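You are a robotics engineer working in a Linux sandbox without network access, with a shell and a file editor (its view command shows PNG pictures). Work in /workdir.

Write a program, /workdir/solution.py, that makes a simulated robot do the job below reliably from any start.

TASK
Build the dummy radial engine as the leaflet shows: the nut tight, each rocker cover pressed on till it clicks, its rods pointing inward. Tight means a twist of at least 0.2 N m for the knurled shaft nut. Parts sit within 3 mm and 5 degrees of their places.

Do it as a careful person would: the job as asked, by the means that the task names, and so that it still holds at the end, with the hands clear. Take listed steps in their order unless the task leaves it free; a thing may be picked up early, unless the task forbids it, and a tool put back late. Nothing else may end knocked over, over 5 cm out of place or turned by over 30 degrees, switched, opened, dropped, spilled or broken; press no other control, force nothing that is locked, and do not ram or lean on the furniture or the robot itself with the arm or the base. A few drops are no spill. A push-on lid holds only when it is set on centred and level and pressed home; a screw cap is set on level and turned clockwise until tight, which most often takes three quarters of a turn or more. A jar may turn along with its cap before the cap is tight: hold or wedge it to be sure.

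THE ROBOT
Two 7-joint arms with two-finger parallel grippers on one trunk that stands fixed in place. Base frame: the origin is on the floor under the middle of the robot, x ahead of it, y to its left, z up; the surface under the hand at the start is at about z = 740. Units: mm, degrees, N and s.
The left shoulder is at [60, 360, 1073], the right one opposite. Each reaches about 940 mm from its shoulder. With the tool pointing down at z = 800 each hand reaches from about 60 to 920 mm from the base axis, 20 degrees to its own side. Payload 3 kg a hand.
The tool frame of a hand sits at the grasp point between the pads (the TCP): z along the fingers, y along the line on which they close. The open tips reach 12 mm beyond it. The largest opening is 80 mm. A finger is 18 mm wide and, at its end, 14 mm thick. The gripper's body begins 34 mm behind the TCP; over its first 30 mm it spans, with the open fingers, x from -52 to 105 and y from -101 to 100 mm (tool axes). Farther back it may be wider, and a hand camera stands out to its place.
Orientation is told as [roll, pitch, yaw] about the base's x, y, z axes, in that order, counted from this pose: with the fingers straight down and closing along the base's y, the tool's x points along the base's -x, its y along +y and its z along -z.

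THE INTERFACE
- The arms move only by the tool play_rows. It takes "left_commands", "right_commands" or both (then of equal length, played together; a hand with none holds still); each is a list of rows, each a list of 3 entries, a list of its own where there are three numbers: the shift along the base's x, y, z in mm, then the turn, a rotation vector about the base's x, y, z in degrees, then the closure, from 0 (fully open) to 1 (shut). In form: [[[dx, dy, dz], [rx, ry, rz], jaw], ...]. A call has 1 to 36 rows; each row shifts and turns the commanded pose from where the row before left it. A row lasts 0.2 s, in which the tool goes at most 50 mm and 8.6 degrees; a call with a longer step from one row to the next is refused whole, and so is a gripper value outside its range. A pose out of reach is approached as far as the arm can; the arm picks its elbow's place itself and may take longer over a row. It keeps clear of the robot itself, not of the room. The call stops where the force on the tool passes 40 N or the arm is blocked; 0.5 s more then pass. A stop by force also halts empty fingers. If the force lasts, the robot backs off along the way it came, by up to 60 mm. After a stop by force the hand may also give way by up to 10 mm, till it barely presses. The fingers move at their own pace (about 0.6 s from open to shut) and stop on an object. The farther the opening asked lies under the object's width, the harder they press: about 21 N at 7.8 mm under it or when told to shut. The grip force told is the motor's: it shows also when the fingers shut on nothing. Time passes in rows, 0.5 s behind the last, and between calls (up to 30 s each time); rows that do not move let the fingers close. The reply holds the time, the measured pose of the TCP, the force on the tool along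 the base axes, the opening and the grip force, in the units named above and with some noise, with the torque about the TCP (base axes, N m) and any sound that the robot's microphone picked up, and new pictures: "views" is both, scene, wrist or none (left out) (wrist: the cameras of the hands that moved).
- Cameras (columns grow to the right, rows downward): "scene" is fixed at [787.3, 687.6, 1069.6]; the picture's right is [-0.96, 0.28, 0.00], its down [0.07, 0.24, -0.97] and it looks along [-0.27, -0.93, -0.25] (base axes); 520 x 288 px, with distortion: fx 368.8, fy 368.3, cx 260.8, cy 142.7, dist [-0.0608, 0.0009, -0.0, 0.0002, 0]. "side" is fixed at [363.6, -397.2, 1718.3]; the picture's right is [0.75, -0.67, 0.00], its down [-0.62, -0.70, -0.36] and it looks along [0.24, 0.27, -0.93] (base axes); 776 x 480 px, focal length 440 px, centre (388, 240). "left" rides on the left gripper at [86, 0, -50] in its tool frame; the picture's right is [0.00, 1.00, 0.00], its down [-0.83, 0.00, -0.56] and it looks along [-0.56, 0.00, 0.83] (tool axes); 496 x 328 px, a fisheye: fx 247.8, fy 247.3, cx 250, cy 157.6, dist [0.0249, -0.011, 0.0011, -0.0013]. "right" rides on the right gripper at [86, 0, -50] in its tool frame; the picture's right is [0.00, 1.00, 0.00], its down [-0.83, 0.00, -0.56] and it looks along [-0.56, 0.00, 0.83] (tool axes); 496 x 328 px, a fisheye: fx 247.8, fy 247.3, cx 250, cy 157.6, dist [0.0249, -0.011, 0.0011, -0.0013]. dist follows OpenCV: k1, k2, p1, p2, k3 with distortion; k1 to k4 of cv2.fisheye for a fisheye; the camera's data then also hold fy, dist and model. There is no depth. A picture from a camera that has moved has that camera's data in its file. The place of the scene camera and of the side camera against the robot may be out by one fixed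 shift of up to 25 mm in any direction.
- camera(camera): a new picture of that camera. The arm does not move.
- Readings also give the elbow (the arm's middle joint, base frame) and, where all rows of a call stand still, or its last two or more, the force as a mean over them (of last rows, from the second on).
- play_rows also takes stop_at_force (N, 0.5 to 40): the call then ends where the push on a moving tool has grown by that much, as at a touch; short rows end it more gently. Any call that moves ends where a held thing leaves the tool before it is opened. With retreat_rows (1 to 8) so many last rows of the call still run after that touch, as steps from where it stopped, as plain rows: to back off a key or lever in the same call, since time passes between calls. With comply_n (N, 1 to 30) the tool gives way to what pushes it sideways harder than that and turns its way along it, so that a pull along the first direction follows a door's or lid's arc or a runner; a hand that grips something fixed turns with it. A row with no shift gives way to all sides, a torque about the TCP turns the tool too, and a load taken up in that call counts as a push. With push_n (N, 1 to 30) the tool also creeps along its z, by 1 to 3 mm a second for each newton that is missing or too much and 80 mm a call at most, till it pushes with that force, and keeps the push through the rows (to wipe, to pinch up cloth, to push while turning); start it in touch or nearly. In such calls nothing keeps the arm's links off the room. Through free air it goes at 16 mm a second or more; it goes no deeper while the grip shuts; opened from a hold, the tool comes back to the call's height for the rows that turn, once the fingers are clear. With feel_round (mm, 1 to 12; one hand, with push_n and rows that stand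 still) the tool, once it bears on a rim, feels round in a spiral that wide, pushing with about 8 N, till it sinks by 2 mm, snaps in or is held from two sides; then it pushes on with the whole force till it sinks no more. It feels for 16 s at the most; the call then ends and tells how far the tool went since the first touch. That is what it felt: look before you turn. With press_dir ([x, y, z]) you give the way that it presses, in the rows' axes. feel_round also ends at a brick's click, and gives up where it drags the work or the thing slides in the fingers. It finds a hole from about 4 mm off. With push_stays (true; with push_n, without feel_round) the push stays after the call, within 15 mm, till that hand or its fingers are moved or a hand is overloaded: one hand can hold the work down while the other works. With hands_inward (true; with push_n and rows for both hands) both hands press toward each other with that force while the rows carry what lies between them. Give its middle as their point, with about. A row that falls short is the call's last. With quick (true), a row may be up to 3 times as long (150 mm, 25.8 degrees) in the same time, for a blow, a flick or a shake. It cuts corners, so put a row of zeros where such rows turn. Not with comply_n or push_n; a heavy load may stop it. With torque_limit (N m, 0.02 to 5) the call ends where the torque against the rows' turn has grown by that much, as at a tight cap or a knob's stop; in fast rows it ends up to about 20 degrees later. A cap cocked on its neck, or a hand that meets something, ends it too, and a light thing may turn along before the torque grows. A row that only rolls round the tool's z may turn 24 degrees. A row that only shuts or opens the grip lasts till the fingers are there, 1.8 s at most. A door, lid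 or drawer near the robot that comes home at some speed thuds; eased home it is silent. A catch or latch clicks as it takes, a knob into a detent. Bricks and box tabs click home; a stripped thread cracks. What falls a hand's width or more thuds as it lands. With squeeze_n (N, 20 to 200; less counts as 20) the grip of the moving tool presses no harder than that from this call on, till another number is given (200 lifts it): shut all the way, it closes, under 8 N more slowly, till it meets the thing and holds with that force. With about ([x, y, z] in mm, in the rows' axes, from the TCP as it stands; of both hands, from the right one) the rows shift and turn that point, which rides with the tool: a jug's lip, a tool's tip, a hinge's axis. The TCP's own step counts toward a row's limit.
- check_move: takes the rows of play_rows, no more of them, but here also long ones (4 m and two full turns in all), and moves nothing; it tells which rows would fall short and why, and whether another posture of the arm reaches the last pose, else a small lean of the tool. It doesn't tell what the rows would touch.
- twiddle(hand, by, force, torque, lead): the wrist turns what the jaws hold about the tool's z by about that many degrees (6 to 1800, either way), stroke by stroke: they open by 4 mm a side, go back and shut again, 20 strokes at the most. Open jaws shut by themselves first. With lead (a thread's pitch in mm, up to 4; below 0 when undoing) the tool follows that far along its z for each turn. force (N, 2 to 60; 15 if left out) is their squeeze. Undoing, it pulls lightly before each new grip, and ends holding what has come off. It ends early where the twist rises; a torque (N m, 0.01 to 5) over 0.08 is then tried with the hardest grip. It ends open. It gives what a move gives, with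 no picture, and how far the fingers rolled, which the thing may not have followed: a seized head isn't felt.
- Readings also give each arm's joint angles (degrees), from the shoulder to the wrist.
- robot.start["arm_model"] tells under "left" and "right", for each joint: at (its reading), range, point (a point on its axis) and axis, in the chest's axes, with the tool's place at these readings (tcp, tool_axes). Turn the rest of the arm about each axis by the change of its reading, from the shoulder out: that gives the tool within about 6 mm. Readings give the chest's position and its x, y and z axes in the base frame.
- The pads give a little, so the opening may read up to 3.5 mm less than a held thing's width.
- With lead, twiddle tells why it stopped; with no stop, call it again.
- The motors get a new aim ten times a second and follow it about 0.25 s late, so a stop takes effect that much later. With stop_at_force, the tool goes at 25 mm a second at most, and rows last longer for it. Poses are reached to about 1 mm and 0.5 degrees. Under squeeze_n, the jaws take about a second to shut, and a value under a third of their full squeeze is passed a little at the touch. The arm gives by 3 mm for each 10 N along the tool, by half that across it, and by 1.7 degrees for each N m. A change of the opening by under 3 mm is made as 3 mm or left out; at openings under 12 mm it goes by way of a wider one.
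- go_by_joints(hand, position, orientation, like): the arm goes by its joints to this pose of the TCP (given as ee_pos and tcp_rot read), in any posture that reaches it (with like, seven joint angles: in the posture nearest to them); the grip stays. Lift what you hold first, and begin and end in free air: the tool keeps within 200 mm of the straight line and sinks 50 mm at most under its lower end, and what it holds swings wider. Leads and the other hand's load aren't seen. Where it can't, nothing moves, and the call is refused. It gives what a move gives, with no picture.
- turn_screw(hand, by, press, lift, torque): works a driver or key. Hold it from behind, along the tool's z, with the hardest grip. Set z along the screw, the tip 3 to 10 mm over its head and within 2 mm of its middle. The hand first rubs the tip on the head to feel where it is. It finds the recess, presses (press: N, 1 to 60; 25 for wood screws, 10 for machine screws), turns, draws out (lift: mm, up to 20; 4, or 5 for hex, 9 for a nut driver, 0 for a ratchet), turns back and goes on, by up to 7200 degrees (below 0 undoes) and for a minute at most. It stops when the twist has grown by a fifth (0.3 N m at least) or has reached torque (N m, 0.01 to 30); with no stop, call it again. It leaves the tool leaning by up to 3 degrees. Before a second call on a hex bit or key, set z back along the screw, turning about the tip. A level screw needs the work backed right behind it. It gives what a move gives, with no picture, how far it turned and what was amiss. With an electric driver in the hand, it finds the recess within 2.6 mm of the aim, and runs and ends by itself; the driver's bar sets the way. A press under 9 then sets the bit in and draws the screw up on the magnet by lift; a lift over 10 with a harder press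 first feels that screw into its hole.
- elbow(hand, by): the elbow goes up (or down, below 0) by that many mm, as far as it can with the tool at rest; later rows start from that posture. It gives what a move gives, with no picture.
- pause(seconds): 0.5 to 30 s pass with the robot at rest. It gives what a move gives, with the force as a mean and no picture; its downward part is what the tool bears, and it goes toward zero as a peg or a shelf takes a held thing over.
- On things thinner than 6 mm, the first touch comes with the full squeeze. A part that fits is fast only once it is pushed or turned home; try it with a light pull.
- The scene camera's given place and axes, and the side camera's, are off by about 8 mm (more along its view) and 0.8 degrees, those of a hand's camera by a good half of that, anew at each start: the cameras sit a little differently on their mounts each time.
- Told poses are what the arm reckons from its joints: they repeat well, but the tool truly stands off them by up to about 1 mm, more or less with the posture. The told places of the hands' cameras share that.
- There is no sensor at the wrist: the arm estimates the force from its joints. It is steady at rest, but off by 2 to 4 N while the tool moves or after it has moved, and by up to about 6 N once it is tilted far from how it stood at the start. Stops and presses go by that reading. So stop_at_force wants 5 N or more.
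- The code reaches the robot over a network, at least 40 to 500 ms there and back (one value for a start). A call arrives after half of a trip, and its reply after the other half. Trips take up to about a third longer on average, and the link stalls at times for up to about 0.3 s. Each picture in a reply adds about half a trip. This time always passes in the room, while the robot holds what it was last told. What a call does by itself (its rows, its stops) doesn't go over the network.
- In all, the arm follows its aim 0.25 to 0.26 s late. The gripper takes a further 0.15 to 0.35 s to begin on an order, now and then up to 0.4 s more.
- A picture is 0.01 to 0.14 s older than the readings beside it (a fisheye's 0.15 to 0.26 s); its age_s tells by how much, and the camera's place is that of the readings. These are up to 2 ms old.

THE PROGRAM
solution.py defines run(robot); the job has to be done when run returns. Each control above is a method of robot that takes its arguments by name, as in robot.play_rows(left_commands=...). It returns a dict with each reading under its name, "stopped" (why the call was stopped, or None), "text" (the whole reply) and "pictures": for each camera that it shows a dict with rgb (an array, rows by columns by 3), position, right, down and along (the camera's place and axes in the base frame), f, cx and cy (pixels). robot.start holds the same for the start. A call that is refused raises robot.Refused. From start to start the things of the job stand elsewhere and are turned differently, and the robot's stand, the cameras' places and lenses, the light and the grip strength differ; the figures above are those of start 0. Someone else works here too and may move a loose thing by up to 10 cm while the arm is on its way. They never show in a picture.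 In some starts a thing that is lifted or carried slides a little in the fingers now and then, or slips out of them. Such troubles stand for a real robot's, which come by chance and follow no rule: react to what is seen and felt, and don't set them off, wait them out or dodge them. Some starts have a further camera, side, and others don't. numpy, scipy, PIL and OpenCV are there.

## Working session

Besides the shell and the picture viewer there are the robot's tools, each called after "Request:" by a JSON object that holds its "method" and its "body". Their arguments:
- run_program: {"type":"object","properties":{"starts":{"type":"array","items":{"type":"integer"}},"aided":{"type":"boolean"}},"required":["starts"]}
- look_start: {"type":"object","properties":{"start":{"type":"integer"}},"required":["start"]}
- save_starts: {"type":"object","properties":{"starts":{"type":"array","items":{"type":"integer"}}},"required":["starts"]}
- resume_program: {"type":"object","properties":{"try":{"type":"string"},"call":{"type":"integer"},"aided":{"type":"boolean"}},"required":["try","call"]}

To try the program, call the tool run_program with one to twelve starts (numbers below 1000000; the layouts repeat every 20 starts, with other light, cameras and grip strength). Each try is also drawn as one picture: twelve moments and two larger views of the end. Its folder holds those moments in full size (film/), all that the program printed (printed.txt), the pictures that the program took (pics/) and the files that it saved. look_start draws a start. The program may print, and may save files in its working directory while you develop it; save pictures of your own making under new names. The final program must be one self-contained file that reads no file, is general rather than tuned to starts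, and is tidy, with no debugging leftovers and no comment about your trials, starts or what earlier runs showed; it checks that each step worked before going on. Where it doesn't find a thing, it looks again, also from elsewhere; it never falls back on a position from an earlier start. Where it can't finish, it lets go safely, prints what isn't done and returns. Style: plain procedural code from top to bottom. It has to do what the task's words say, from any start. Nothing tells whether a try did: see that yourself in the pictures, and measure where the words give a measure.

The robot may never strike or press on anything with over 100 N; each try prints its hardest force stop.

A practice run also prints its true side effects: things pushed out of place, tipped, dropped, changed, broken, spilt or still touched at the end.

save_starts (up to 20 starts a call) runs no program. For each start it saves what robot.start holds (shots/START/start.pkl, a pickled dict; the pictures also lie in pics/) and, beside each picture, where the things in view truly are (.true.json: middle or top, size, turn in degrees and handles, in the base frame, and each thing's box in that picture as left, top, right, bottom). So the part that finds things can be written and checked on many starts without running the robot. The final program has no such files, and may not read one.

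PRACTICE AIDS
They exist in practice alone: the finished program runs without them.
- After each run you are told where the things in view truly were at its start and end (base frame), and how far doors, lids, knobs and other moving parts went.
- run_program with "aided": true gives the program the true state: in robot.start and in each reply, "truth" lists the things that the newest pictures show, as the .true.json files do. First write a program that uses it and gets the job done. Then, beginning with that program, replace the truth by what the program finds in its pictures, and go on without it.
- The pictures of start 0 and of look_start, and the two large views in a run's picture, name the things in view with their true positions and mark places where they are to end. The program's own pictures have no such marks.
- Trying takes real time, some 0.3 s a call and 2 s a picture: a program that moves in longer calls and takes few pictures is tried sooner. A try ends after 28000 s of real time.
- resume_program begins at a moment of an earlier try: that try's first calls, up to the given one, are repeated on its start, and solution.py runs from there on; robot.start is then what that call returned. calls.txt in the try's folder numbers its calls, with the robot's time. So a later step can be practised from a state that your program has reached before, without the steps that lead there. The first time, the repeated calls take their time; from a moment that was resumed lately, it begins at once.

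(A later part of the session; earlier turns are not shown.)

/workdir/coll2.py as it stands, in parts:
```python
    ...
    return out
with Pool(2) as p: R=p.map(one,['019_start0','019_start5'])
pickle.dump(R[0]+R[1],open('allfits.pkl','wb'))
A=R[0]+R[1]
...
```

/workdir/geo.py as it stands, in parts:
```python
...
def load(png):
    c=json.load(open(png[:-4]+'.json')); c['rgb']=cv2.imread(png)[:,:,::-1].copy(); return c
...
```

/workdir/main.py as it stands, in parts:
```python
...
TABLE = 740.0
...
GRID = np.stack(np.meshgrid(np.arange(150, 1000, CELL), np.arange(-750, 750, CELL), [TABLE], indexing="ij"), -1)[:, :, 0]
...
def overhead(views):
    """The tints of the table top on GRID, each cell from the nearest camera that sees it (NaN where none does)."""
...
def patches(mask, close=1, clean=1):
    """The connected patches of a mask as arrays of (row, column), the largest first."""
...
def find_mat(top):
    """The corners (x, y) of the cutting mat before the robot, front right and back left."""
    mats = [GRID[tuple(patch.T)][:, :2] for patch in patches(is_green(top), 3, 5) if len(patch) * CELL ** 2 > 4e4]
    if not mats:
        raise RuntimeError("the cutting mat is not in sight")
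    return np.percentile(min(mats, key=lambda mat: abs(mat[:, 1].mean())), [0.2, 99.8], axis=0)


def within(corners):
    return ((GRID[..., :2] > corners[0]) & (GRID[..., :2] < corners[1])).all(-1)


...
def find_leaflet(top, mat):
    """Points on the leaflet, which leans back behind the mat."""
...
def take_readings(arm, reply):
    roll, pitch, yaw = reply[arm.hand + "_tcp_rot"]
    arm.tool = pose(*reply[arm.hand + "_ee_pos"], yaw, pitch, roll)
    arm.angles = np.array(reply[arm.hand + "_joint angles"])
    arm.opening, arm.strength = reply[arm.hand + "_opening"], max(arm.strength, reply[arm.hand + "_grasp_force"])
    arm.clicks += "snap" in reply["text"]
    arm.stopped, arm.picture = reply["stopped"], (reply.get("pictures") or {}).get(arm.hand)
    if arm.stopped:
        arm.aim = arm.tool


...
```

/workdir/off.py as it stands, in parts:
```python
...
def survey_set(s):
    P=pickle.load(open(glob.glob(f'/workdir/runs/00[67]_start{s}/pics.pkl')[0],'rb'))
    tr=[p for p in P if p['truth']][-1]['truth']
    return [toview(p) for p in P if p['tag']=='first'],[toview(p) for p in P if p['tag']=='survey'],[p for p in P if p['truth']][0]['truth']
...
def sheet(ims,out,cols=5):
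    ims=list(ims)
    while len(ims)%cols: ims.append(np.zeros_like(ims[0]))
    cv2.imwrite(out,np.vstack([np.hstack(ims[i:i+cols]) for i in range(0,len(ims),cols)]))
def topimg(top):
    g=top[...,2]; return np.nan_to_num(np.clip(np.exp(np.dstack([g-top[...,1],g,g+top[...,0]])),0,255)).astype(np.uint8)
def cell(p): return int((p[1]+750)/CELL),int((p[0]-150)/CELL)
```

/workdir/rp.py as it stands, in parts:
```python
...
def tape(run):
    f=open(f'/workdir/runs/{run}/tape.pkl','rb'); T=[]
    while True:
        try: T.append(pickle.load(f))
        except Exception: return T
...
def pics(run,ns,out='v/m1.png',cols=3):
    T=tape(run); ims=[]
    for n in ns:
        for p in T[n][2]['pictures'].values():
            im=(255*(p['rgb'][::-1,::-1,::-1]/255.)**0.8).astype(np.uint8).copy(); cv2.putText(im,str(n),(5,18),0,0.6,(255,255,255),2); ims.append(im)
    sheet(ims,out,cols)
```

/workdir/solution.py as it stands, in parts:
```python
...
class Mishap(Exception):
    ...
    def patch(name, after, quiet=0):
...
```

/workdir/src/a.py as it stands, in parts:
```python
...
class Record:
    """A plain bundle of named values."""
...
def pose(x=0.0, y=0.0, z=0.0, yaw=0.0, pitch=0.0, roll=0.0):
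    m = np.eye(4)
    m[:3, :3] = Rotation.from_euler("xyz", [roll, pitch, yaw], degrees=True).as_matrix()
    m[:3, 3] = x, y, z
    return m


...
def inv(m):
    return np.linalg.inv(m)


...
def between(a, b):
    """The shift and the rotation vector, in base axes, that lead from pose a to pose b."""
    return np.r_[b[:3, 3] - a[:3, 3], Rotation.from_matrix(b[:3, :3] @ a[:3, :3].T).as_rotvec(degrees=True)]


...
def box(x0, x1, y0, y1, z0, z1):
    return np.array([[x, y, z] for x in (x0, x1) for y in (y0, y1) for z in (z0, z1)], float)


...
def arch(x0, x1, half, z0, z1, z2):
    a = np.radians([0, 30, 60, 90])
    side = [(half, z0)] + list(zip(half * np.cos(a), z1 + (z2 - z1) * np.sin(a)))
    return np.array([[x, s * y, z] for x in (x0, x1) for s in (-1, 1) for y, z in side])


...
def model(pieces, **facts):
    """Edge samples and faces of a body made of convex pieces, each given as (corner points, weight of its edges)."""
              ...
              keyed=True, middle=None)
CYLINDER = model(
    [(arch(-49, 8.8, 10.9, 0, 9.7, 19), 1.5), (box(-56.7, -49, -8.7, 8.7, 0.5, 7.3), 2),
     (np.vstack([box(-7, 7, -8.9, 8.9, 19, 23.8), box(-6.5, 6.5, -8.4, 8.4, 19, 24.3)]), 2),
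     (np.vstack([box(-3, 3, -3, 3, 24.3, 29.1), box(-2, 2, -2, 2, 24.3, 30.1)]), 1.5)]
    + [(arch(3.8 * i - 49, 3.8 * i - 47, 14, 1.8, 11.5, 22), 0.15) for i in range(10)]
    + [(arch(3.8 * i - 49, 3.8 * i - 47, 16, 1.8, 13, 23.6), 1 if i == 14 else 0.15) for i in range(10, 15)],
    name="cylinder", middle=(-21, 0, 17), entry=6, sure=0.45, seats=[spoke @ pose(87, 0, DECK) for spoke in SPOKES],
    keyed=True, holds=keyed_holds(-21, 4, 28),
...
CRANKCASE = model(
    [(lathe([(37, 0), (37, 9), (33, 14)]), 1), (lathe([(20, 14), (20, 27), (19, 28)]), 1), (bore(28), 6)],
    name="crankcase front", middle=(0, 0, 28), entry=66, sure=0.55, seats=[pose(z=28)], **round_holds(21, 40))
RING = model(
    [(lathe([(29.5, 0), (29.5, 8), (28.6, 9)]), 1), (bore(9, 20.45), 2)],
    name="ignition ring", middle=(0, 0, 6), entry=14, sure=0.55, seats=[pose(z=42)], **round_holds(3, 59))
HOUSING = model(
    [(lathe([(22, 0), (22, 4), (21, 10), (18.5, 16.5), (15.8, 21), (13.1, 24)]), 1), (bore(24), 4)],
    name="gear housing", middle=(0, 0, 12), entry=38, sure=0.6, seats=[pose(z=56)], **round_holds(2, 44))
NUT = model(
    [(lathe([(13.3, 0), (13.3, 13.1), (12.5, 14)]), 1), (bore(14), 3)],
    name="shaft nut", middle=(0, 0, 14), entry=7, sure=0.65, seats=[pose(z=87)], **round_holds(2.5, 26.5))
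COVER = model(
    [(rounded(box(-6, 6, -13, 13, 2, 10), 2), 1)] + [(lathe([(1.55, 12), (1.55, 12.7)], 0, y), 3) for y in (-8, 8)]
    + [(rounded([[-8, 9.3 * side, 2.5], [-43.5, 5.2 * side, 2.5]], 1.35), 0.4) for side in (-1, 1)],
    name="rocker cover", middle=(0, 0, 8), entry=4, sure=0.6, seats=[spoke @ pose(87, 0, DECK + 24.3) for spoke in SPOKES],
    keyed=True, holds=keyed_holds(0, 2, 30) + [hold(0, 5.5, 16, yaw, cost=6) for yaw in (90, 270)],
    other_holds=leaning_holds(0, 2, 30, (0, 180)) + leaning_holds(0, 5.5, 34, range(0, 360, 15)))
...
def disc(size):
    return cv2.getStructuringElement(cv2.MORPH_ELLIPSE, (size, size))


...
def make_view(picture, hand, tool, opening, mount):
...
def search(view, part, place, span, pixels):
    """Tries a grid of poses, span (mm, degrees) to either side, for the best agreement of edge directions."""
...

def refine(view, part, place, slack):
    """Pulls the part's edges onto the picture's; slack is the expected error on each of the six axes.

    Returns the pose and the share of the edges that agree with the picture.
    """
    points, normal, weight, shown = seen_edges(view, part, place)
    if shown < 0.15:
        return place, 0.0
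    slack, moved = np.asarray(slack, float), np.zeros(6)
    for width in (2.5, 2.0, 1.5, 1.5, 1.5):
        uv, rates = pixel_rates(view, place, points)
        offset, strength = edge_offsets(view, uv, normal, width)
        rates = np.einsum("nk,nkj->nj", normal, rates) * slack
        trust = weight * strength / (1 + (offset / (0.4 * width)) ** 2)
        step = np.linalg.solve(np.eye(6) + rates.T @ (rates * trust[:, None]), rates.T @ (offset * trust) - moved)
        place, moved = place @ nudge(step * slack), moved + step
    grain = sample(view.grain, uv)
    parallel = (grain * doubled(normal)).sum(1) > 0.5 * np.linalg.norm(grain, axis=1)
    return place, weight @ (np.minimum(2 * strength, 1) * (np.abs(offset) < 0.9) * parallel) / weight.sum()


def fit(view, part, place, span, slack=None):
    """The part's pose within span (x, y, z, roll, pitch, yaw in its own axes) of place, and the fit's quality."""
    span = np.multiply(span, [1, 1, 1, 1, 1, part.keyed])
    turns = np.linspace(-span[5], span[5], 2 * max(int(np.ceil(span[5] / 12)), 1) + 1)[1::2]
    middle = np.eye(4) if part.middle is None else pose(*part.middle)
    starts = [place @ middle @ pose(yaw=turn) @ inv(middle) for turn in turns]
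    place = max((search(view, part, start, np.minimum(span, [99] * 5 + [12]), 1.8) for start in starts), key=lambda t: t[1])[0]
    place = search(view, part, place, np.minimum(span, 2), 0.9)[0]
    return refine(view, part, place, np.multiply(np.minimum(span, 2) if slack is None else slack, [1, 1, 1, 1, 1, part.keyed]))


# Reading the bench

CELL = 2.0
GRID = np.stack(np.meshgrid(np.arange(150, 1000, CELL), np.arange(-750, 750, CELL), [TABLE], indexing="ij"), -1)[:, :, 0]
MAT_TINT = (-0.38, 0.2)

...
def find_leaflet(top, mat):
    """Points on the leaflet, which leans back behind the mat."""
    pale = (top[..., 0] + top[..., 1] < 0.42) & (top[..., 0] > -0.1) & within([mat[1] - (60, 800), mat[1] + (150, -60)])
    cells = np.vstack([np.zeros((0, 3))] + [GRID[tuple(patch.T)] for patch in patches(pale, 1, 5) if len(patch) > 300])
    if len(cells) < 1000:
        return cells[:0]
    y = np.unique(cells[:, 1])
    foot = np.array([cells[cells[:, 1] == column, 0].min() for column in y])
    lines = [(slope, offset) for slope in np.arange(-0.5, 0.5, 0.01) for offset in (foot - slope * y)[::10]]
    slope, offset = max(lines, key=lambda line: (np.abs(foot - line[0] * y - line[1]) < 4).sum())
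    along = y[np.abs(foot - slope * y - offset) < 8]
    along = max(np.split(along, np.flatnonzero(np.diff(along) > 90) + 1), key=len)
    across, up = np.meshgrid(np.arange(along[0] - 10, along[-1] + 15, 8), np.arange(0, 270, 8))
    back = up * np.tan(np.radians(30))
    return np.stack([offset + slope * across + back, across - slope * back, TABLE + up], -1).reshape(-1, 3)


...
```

View /workdir/v/m1.png

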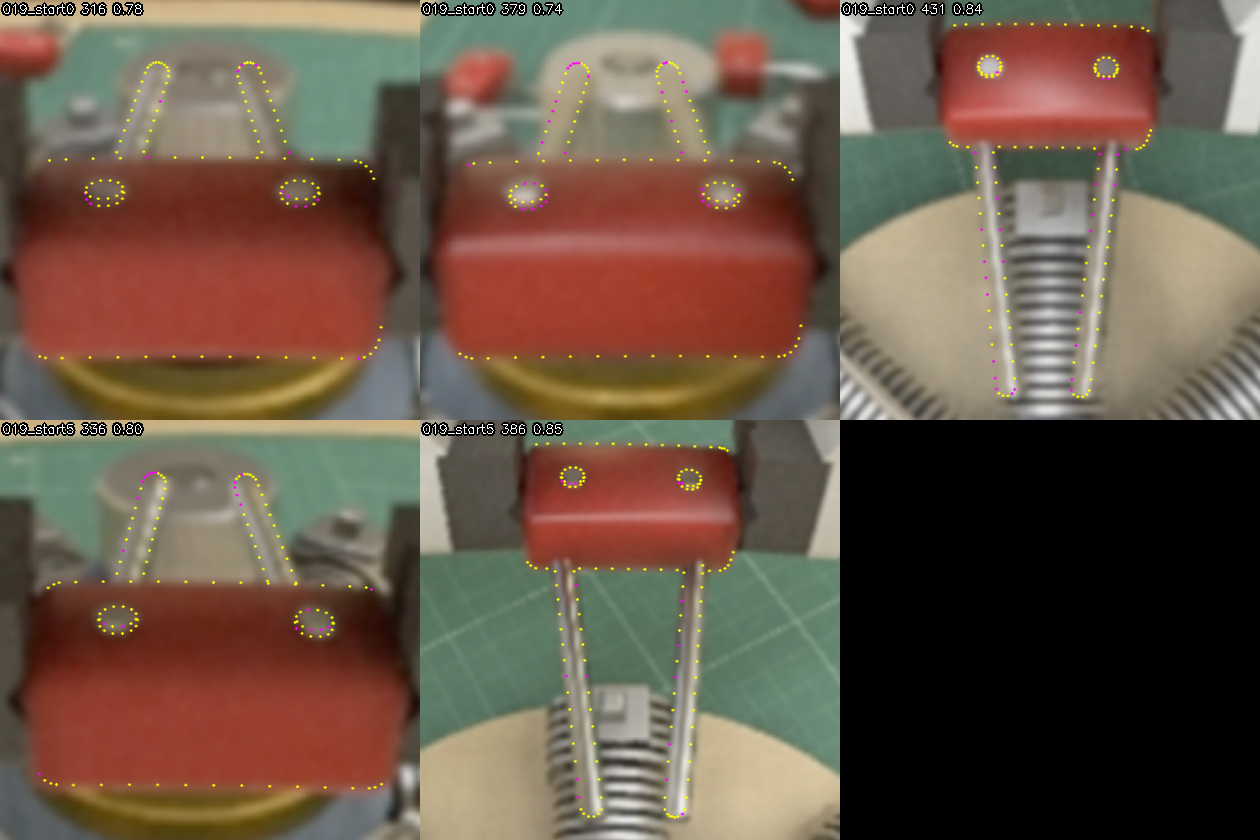

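```bash
cd /workdir && export OMP_NUM_THREADS=1 OPENBLAS_NUM_THREADS=1 && python3 - <<'E'
import re
s=open('src/a.py').read()
old=s[s.index('CYLINDER = model('):s.index('    name="cylinder"')]
new='''CYLINDER = model(
    [(arch(-49.2, 8.7, 10.9, 0, 8.8, 22), 1.5), (box(-57, -49.2, -8.7, 8.7, 0.5, 7.7), 2),
     (np.vstack([box(-7.2, 6.8, -8.9, 8.9, 18.7, 23.6), box(-6.7, 6.3, -8.4, 8.4, 18.7, 24.1)]), 2),
     (np.vstack([box(-3, 3, -3, 3, 24.1, 29.1), box(-2, 2, -2, 2, 24.1, 30.1)]), 1.5)]
    + [(arch(3.8 * i - 49.2, 3.8 * i - 47.3, 14, 0.6, 11.3, 22.2), 1 if i == 0 else 0.3) for i in range(10)]
    + [(arch(3.8 * i - 49.2, 3.8 * i - 47.3, 15.9, 0.6, 12.9, 23.7), 1 if i == 14 else 0.3) for i in range(10, 15)],
'''
s=s.replace(old,new)
s=s.replace('''def refine(view, part, place, slack):
    """Pulls the part's edges onto the picture's; slack is the expected error on each of the six axes.
''','''def refine(view, part, place, expected, slack):
    """Pulls the part's edges onto the picture's; slack is the likely error of the expected pose on its six axes.
''')
s=s.replace('''    slack, moved = np.asarray(slack, float), np.zeros(6)
''','''    moved = between(np.eye(4), inv(expected) @ place) / np.where(slack > 0, slack, np.inf)
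''')
old=s[s.index('def fit(view'):s.index('# Reading the bench')]
new='''def fit(view, part, place, span, slack=None):
    """The part's pose within span (x, y, z, roll, pitch, yaw in its own axes) of place, and the fit's quality.

    With slack, the likely error of place on these axes, it keeps to place in what the view leaves open.
    """
    axes = np.array([1, 1, 1, 1, 1, part.keyed], float)
    span = axes * span
    turns = np.linspace(-span[5], span[5], 2 * max(int(np.ceil(span[5] / 12)), 1) + 1)[1::2]
    middle = np.eye(4) if part.middle is None else pose(*part.middle)
    starts = [place @ middle @ pose(yaw=turn) @ inv(middle) for turn in turns]
    best = max((search(view, part, start, np.minimum(span, [99] * 5 + [12]), 1.8) for start in starts), key=lambda t: t[1])[0]
    best = search(view, part, best, np.minimum(span, 2), 0.9)[0]
    return refine(view, part, best, *((best, np.minimum(span, 2)) if slack is None else (place, axes * slack)))


'''
s=s.replace(old,new)
open('src/a.py','w').write(s)
E
cat > t3.py <<'E'
from rp import *
A=pickle.load(open('allfits.pkl','rb'))
T={r:tape(r) for r in ('019_start0','019_start5')}
for name,part in (('rocker cover',COVER),('cylinder',CYLINDER),('shaft nut',NUT),('crankcase front',CRANKCASE),('gear housing',HOUSING),('ignition ring',RING)):
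  print(name)
  for a in A:
    if a[0]==name and a[4][2,3]>845:
        v0=Record(**a[3]); rep=T[a[1]][a[2]][2]; mount=inv(v0.told)@v0.camera
        held=inv(v0.tool)@a[4]; way=min(part.holds,key=lambda w:np.abs(between(inv(w.grasp),held)).sum())
        start=v0.tool@inv(way.grasp); out=f'{a[1][4:]} {a[2]} h{part.holds.index(way)} old {between(np.eye(4),inv(start)@a[4])[[0,1,2,4,5]]}'
        for extra,slack in ((0,(1,1,1,.5,1,.5)),(8,(1,1,1,.5,1,.5)),(8,(.5,.5,.5,.2,.3,.3))):
            v=make_view(rep['pictures'][v0.hand],v0.hand,v0.tool,rep[v0.hand+'_opening']+extra,mount)
            p,q=fit(v,part,start,(2.5,1.5,3,0,4,0),slack); out+=f' | {between(np.eye(4),inv(start)@p)[[0,1,2,4,5]].round(1)} {q:.2f}'
        print(out)
E
python3 t3.py
```

```text
rocker cover
start0 316 h0 old [-0.28 -0.77  0.55  1.34 -0.14] | [ 0.1 -0.7  0.7  0.6 -0.1] 0.77 | [ 0.2 -0.7  0.8  0.5 -0.2] 0.76 | [ 0.1 -0.7  0.7  0.1 -0.1] 0.76
start0 348 h0 old [-1.12 -0.54 -0.21  0.78 -0.17] | [-0.5 -0.5  0.1 -0.5  0.1] 0.84 | [-0.9 -0.5 -0.2 -0.2  0. ] 0.78 | [-0.7 -0.5 -0.  -0.1  0. ] 0.78
start0 363 h0 old [ 0.16 -0.35 -0.06 -1.28  0.29] | [-0.1 -0.3 -0.1 -0.4  0.1] 0.82 | [-0.  -0.3 -0.1 -0.3 -0.1] 0.82 | [-0.1 -0.3 -0.1 -0.  -0.1] 0.83
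start0 379 h0 old [-3.02 -0.46 -1.44  1.48  0.38] | [-1.9 -0.5 -0.8  0.1  0.3] 0.67 | [-1.5 -0.6 -0.5  0.2  0.3] 0.66 | [-1.1 -0.5 -0.2 -0.1  0.1] 0.63
start0 401 h3 old [ 0.97  0.18 -0.6  -1.11 -0.72] | [ 0.7  0.3 -0.4 -0.3 -0.6] 0.83 | [ 0.7  0.2 -0.5 -0.3 -0.7] 0.83 | [ 0.6  0.3 -0.3 -0.1 -0.5] 0.82
start0 416 h0 old [-1.62  0.03 -0.42 -0.96 -0.32] | [-1.2  0.1 -0.2 -1.2 -0.2] 0.73 | [-1.5  0.1 -0.3 -1.1 -0.1] 0.80 | [-1.2  0.  -0.1 -0.1 -0. ] 0.71
start0 431 h5 old [ 0.01  0.52 -0.25  1.32 -0.85] | [-0.   0.5 -0.2  1.4 -0.8] 0.84 | [-0.   0.5 -0.2  1.5 -0.9] 0.82 | [ 0.1  0.5 -0.1  0.3 -0.8] 0.81
start0 448 h7 old [-0.26  0.42  0.22 -0.41 -0.1 ] | [-0.5  0.1  0.1  1.1  0. ] 0.71 | [-0.2  0.1  0.  -0.4  0. ] 0.78 | [-0.3  0.1  0.1 -0.2 -0.1] 0.77
start5 321 h0 old [ 0.49  0.47  0.41 -0.18  0.1 ] | [ 0.5  0.5  0.4 -0.2  0.1] 0.81 | [ 0.3  0.5  0.3 -0.   0.1] 0.78 | [ 0.3  0.5  0.3 -0.   0.1] 0.77
start5 336 h0 old [-2.25  0.26 -0.48  1.61 -0.03] | [-1.3  0.2  0.   0.8 -0. ] 0.83 | [-0.8  0.2  0.3  0.7 -0. ] 0.74 | [-0.5  0.2  0.4  0.1 -0. ] 0.75
start5 355 h0 old [ 0.83  0.37  0.85 -0.27  0.61] | [ 0.6  0.4  0.7 -0.2  0.4] 0.80 | [ 0.4  0.4  0.6 -0.2  0.3] 0.78 | [ 0.3  0.4  0.5 -0.   0.2] 0.76
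start5 369 h3 old [ 0.01 -0.31 -0.03 -2.31 -0.97] | [-0.1 -0.2 -0.2 -0.9 -0.9] 0.75 | [-0.1 -0.4 -0.2 -0.8 -1. ] 0.75 | [-0.1 -0.3 -0.2 -0.1 -0.8] 0.76
start5 386 h3 old [ 1.59  0.47  0.01 -0.96 -0.03] | [ 1.4  0.4  0.1  0.  -0.1] 0.84 | [ 1.6  0.3 -0.1 -0.  -0.3] 0.83 | [ 1.4  0.3  0.   0.  -0.3] 0.83
start5 401 h5 old [ 0.09 -0.43 -0.3   0.81 -0.62] | [ 0.1 -0.4 -0.2  0.8 -0.6] 0.80 | [ 0.1 -0.5 -0.2  0.8 -0.7] 0.83 | [ 0.1 -0.5 -0.1  0.2 -0.6] 0.82
start5 418 h7 old [ 0.64 -1.46 -0.23 -0.61 -0.05] | [ 0.7 -1.   0.1 -0.5 -0. ] 0.76 | [ 0.6 -1.1 -0.  -0.6  0. ] 0.78 | [ 0.6 -0.8  0.2 -0.2 -0.1] 0.76
cylinder
start0 70 h0 old [ 0.27 -0.64  0.92  0.04 -0.18] | [ 0.4 -0.6  0.9 -0.4 -0.2] 0.75 | [ 0.4 -0.6  0.9 -0.4 -0.2] 0.73 | [ 0.3 -0.7  0.8 -0.4 -0.2] 0.73
start0 84 h0 old [-0.26 -1.04  0.53  0.38  0.16] | [-0.1 -1.1  0.6 -0.1  0.1] 0.75 | [-0.1 -1.   0.7  0.4  0.1] 0.71 | [-0.1 -1.   0.7  0.4  0. ] 0.70
start0 103 h0 old [ 0.33 -0.2   0.15 -0.02 -0.03] | [ 0.5 -0.2  0.1 -0.5 -0. ] 0.69 | [ 0.4 -0.2  0.1 -0.5 -0. ] 0.70 | [ 0.4 -0.2  0.1 -0.4  0. ] 0.71
start0 117 h0 old [ 0.95 -0.52  0.1   0.18  0.01] | [ 0.9 -0.5 -0.1 -0.2  0.1] 0.74 | [ 0.9 -0.4 -0.1 -0.2  0.1] 0.72 | [ 0.8 -0.5 -0.1 -0.2  0.1] 0.73
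start0 131 h0 old [ 0.85  0.3   0.33  0.23 -0.01] | [ 1.   0.3  0.3 -0.3  0. ] 0.70 | [ 1.   0.3  0.3 -0.2 -0. ] 0.70 | [ 0.9  0.3  0.2 -0.2 -0. ] 0.71
start0 146 h0 old [-0.2   0.25  0.29 -0.02  0.26] | [-0.1  0.2  0.3 -0.5  0.2] 0.75 | [-0.1  0.2  0.2 -0.5  0.2] 0.75 | [-0.2  0.2  0.2 -0.4  0.2] 0.74
start0 160 h0 old [0.02 0.54 0.19 0.26 0.19] | [ 0.2  0.5  0.2 -0.2  0.2] 0.67 | [ 0.1  0.5  0.2 -0.2  0.2] 0.68 | [ 0.1  0.5  0.1 -0.2  0.2] 0.68
start5 70 h0 old [ 0.98  0.35  0.47  0.2  -0.15] | [ 1.1  0.3  0.4 -0.2 -0.2] 0.72 | [ 1.1  0.3  0.4 -0.2 -0.2] 0.72 | [ 1.1  0.3  0.4 -0.2 -0.2] 0.71
start5 84 h0 old [ 0.39  0.09  0.54 -0.14 -0.02] | [ 0.3  0.1  0.4 -0.5 -0.1] 0.72 | [ 0.4  0.1  0.4 -0.5 -0.1] 0.72 | [ 0.3  0.1  0.4 -0.4 -0.1] 0.72
start5 98 h0 old [ 1.05  0.33 -0.14 -1.45 -0.17] | [ 1.2  0.2  0.4 -0.5 -0.1] 0.72 | [ 1.2  0.2  0.5 -0.2 -0.1] 0.71 | [ 1.1  0.2  0.5 -0.1 -0.1] 0.71
start5 112 h0 old [ 0.76 -0.74  0.56 -1.5  -0.41] | [ 0.6 -0.7  1.1 -0.1 -0.4] 0.71 | [ 0.5 -0.7  1.  -0.1 -0.4] 0.70 | [ 0.5 -0.7  1.  -0.1 -0.4] 0.70
start5 151 h0 old [ 1.23  0.04  0.36 -1.3   0.08] | [ 1.4  0.   0.9 -0.3  0.2] 0.70 | [ 1.4 -0.   0.9 -0.3  0.2] 0.69 | [ 1.3  0.   0.9 -0.2  0.2] 0.67
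start5 165 h0 old [ 1.73 -0.54 -0.45 -2.76 -0.35] | [ 1.6 -0.6  0.4 -0.6 -0.1] 0.68 | [ 1.6 -0.6  0.4 -0.6 -0.1] 0.66 | [ 1.5 -0.6  0.3 -0.5 -0.1] 0.66
start5 179 h1 old [ 0.74 -0.34  0.45  0.59 -0.18] | [ 1.  -0.3  0.5  0.2 -0.2] 0.74 | [ 0.9 -0.3  0.4  0.1 -0.2] 0.71 | [ 0.9 -0.3  0.4  0.1 -0.2] 0.72
shaft nut
start0 235 h0 old [ 0.54  0.12 -0.38 -1.37  0.  ] | [-0.1  0.1 -0.1 -1.   0. ] 0.80 | [-0.1  0.1 -0.  -1.   0. ] 0.77 | [-0.5  0.1  0.1 -0.5 -0. ] 0.74
start5 240 h0 old [ 1.57  0.34 -0.25 -1.78 -0.  ] | [ 0.9  0.4  0.1 -1.3 -0. ] 0.90 | [ 0.5  0.4  0.3 -1.1 -0. ] 0.82 | [-0.1  0.5  0.6 -0.5 -0. ] 0.79
crankcase front
start0 187 h0 old [1.54 1.04 0.11 0.05 0.  ] | [1.5 1.  0.2 0.1 0. ] 0.84 | [1.5 1.  0.1 0.1 0. ] 0.82 | [1.5 1.  0.1 0.1 0. ] 0.81
start5 194 h0 old [-0.73 -0.57 -0.25  0.15  0.  ] | [-0.7 -0.6 -0.2  0.2  0. ] 0.85 | [-0.8 -0.6 -0.3  0.2  0. ] 0.83 | [-0.7 -0.6 -0.3  0.1  0. ] 0.83
gear housing
start0 219 h0 old [ 1.39  0.97 -0.43  0.37  0.  ] | [ 1.3  1.  -0.4  0.3  0. ] 0.92 | [ 1.3  1.  -0.4  0.3  0. ] 0.86 | [ 1.2  1.  -0.3  0.3  0. ] 0.87
start5 225 h0 old [ 0.19  0.66 -0.13  0.39  0.  ] | [ 0.2  0.7 -0.1  0.4  0. ] 0.91 | [ 0.2  0.6 -0.1  0.3  0. ] 0.86 | [ 0.2  0.6 -0.1  0.2  0. ] 0.86
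ignition ring
start0 203 h0 old [ 0.41 -0.54 -0.44 -0.17  0.  ] | [ 0.4 -0.5 -0.4 -0.1  0. ] 0.81 | [ 0.4 -0.5 -0.5 -0.2  0. ] 0.80 | [ 0.3 -0.5 -0.4 -0.1 -0. ] 0.80
start5 210 h0 old [ 0.84  0.5  -0.01 -0.16 -0.  ] | [ 0.8  0.5  0.  -0.1 -0. ] 0.89 | [ 0.8  0.5  0.  -0.1 -0. ] 0.86 | [ 0.7  0.5  0.1 -0.1 -0. ] 0.86
```

```bash
cd /workdir && export OMP_NUM_THREADS=1 OPENBLAS_NUM_THREADS=1 && grep -h -B3 REFUSED runs/019_start3/log.txt | cut -c1-220; grep -h "rJ" runs/019_start3/log.txt | awk '{print $1, $NF, $0}' | grep -E "^#(12[0-9]|11[5-9]) " | cut -c1-200; cat > t4.py <<'E'
from off import *
from multiprocessing import Pool
def one(s):
    F,V,tr=survey_set(s); top=overhead(F+V); mat=find_mat(top); L=find_leaflet(top,mat)
    im=topimg(top).copy()
    for p in L[L[:,2]==TABLE]: cv2.circle(im,cell(p),1,(0,0,255),-1)
    lf=[x for x in tr if 'leaf' in x['name']]
    cv2.putText(im,str(s),(5,235),0,0.7,(255,255,255),2)
    return im[215:425,60:660],(s,mat.ravel(),[(x['centre'],x.get('size'),x.get('yaw')) for x in lf],L[L[:,2]==TABLE][[0,-1],:2].ravel())
with Pool(2) as p: R=p.map(one,range(20))
for _,o in R: print(*o)
sheet([R[s][0] for s in (0,5,8,10,12,19,17,3)],'v/m1.png',2)
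E
python3 t4.py
```

```text
#123 233.4 r6 [605.1, -63.9, 790.9] [-0.2, -24.2, -87.2] op 27.7 32.6 F [-0.4, 3.0, 6.4] T 0.04  STOP stopped in row 6 (right hand): the force on the tool passed its limit at 46 N (the readings are from after the stop); 
ENTER cylinder False height 17.2 err [ 2.95  2.46 -0.06]
#124 235.5 r5 [604.1, -65.2, 913.8] [-0.3, -24.3, -87.3] op 27.7 33.1 F [-0.2, -0.6, 0.8] T -0.1  
REFUSED go_by_joints [424.0, 117.0, 915.0] [0.0, 0.0, 180.0] it found no way there; nothing moved
--
#442 853.0 r6 [601.7, -70.6, 794.1] [1.2, -23.5, -88.3] op 27.7 32.9 F [0.5, 1.4, 1.5] T -0.12  STOP stopped in row 5 (right hand): the force on the tool passed its limit at 42 N (the readings are from after the stop); t
ENTER cylinder False height 17.2 err [ 2.58 -2.07 -0.13]
#443 855.1 r5 [601.8, -70.3, 917.0] [1.2, -23.5, -88.3] op 27.7 33.1 F [-0.9, -0.1, 1.8] T 0.05  
REFUSED go_by_joints [449.0, 17.0, 915.0] [0.0, 0.0, 180.0] it found no way there; nothing moved
#125 4] #125 240.2 rJ [330.2, -340.1, 1140.4] [0.0, 0.3, -0.2] op 27.7 33.1 F [-0.1, 0.9, 1.9] T 0.09   [4, -54, 0, 153, 0, 82, 4]
0 [ 382. -504.  736.  248.] [] [ 823.36 -424.    794.56 -184.  ]
1 [ 376. -458.  744.  292.] [] [ 736.3  -278.    740.62  154.  ]
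2 [ 432. -452.  784.  292.] [] [ 840.1 -288.   809.3  152. ]
3 [ 374. -508.  738.  246.] [] [ 773.56 -430.    799.96   10.  ]
4 [ 332. -454.  688.  296.] [] [ 701.2  -356.    774.64   76.  ]
5 [ 326. -460.  684.  302.] [] [ 723.16 -404.    715.72 -156.  ]
6 [ 326. -462.  684.  300.] [] [ 775.12 -298.    727.12  102.  ]
7 [ 332. -508.  684.  240.] [] [ 671.58 -316.    711.18  124.  ]
8 [ 428. -456.  784.  300.] [] [ 873.5 -340.   825.5 -148. ]
9 [ 326. -506.  682.  246.] [] [ 691.48 -300.    717.88  140.  ]
10 [ 432. -448.  782.  294.] [] [ 801.14 -382.    835.46 -118.  ]
11 [ 278. -512.  634.  242.] [] [ 716.54 -368.    659.34   72.  ]
12 [ 282. -510.  638.  248.] [] [ 678.64 -112.    694.     80.  ]
13 [ 278. -448.  632.  296.] [] [ 672.3 -304.   667.1  216. ]
14 [ 278. -498.  630.  244.] [] [ 663.64 -354.    637.24   86.  ]
15 [ 278. -458.  634.  294.] [] [ 682. -286.  682.  130.]
16 [ 278. -560.  640.  200.] [] [ 739.18 -424.    627.82  -40.  ]
17 [ 326. -452.  682.  292.] [] [ 676.24 -228.    728.08  204.  ]
18 [ 330. -452.  686.  300.] [] [ 723.8  -330.    719.32  118.  ]
19 [ 330. -452.  686.  296.] [] [ 786.8  -306.    725.36   78.  ]
```

View /workdir/v/m1.png

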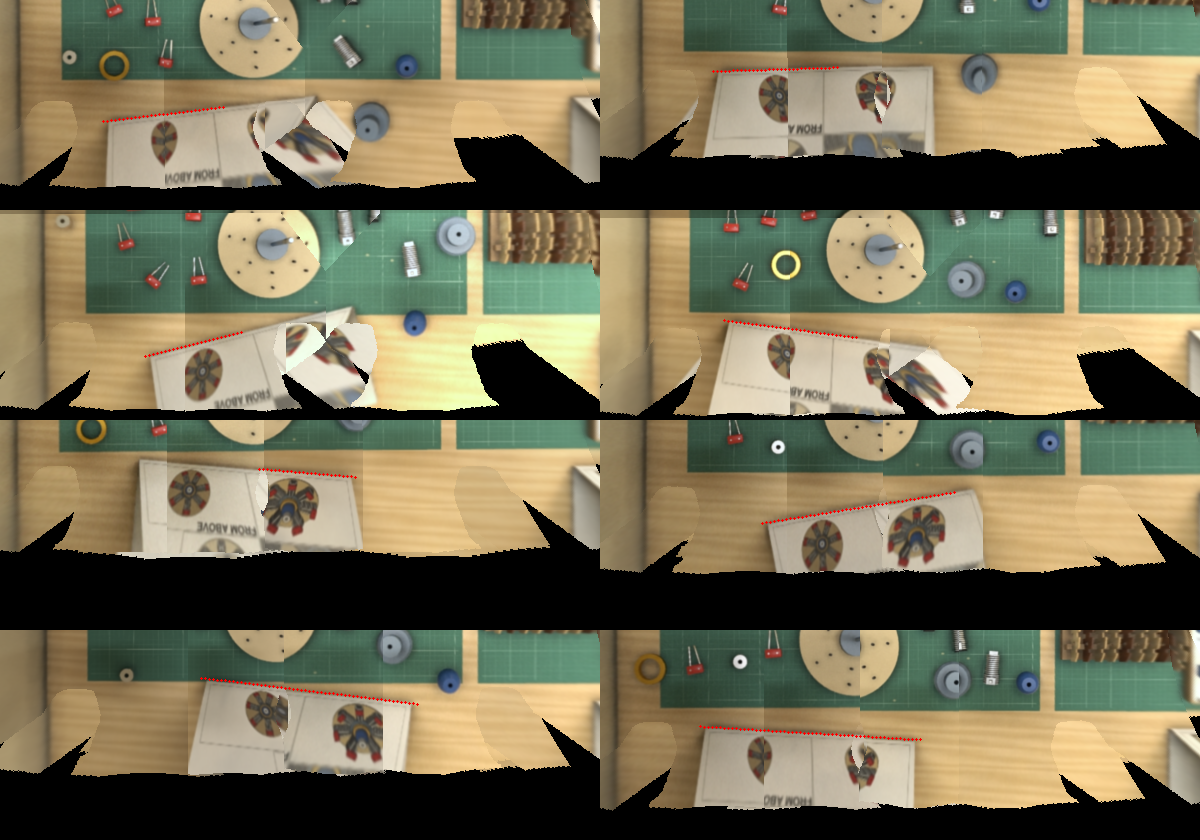

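```bash
cd /workdir && export OMP_NUM_THREADS=1 OPENBLAS_NUM_THREADS=1 && cat > t4.py <<'E'
from off import *
for s in (0,5,8,10,12):
    F,V,tr=survey_set(s); top=overhead(F+V); mat=find_mat(top)
    pale = (top[..., 0] + top[..., 1] < 0.42) & (top[..., 0] > -0.1) & within([mat[1] - (60, 800), mat[1] + (150, -60)])
    cells = np.vstack([np.zeros((0, 3))] + [GRID[tuple(patch.T)] for patch in patches(pale, 1, 5) if len(patch) > 300])
    y = np.unique(cells[:, 1])
    foot = np.array([cells[cells[:, 1] == column, 0].min() for column in y])
    print(s,[(int(a),int(b)) for a,b in zip(y[::12],foot[::12])])
E
python3 t4.py
```

```text
0 [(-416, 852), (-392, 820), (-368, 816), (-344, 814), (-320, 810), (-296, 808), (-272, 804), (-248, 802), (-224, 800), (-200, 796), (-176, 678), (-152, 678), (-128, 678), (-104, 678), (-80, 678), (-56, 680), (-32, 680), (-8, 772), (16, 782), (40, 804), (64, 832), (88, 792), (112, 784), (136, 792)]
5 [(-412, 822), (-388, 722), (-364, 722), (-340, 720), (-316, 718), (-292, 718), (-268, 716), (-244, 716), (-220, 716), (-196, 714), (-172, 714), (-148, 628), (-124, 626), (-100, 626), (-76, 626), (-52, 712), (-28, 712), (-4, 712), (20, 712), (96, 708), (120, 690), (144, 686)]
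8 [(-330, 872), (-306, 866), (-282, 858), (-258, 854), (-234, 846), (-210, 840), (-186, 836), (-162, 828), (-138, 728), (-114, 726), (-90, 728), (-66, 726), (-42, 726), (-18, 786), (6, 786), (30, 784), (54, 776), (78, 778), (102, 808), (158, 844), (182, 842), (206, 844), (230, 844)]
10 [(-400, 922), (-376, 820), (-352, 804), (-328, 808), (-304, 810), (-280, 814), (-256, 816), (-232, 820), (-208, 824), (-184, 826), (-160, 830), (-136, 834), (-112, 724), (-88, 724), (-64, 724), (-40, 724), (-16, 724), (8, 850), (32, 856), (56, 874), (80, 724), (104, 724), (128, 726)]
12 [(-360, 754), (-336, 658), (-312, 660), (-288, 666), (-264, 668), (-240, 670), (-216, 670), (-192, 580), (-168, 580), (-144, 580), (-120, 580), (-96, 680), (-72, 682), (-48, 684), (-24, 686), (0, 688), (24, 690), (48, 692), (72, 696)]
```

```bash
cd /workdir && export OMP_NUM_THREADS=1 OPENBLAS_NUM_THREADS=1 && python3 - <<'E'
s=open('src/a.py').read()
old=s[s.index('    cells = np.vstack([np.zeros((0, 3))] + [GRID[tuple(patch.T)] for patch in patches(pale'):s.index('    across, up = np.meshgrid')]
new='''    pale = cv2.morphologyEx(pale.astype(np.uint8), cv2.MORPH_OPEN, disc(7)) > 0
    foot, y = GRID[1:][pale[1:] & ~pale[:-1]][:, :2].T
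    if len(y) < 50:
        return np.zeros((0, 3))
    lines = [(slope, offset) for slope in np.arange(-0.5, 0.5, 0.01) for offset in (foot - slope * y)[::10]]
    slope, offset = max(lines, key=lambda line: (np.abs(foot - line[0] * y - line[1]) < 4).sum())
    along = np.sort(y[np.abs(foot - slope * y - offset) < 10])
    along = max(np.split(along, np.flatnonzero(np.diff(along) > 60) + 1), key=len)
'''
s=s.replace(old,new); open('src/a.py','w').write(s)
E
cat > t4.py <<'E'
from off import *
from multiprocessing import Pool
def one(s):
    F,V,tr=survey_set(s); top=overhead(F+V); mat=find_mat(top); L=find_leaflet(top,mat)
    im=topimg(top).copy()
    for p in L[L[:,2]==TABLE]: cv2.circle(im,cell(p),1,(0,0,255),-1)
    cv2.putText(im,str(s),(5,235),0,0.7,(255,255,255),2)
    return cv2.resize(im[215:405,100:560],None,fx=.7,fy=.7,interpolation=cv2.INTER_AREA),np.ptp(L[L[:,2]==TABLE,1])
with Pool(2) as p: R=p.map(one,range(20))
print([int(o) for _,o in R])
sheet([r[0] for r in R],'v/m1.png',4)
E
python3 t4.py
```

```text
[440, 432, 440, 440, 432, 576, 448, 440, 432, 448, 448, 440, 448, 440, 440, 440, 384, 432, 448, 432]
```

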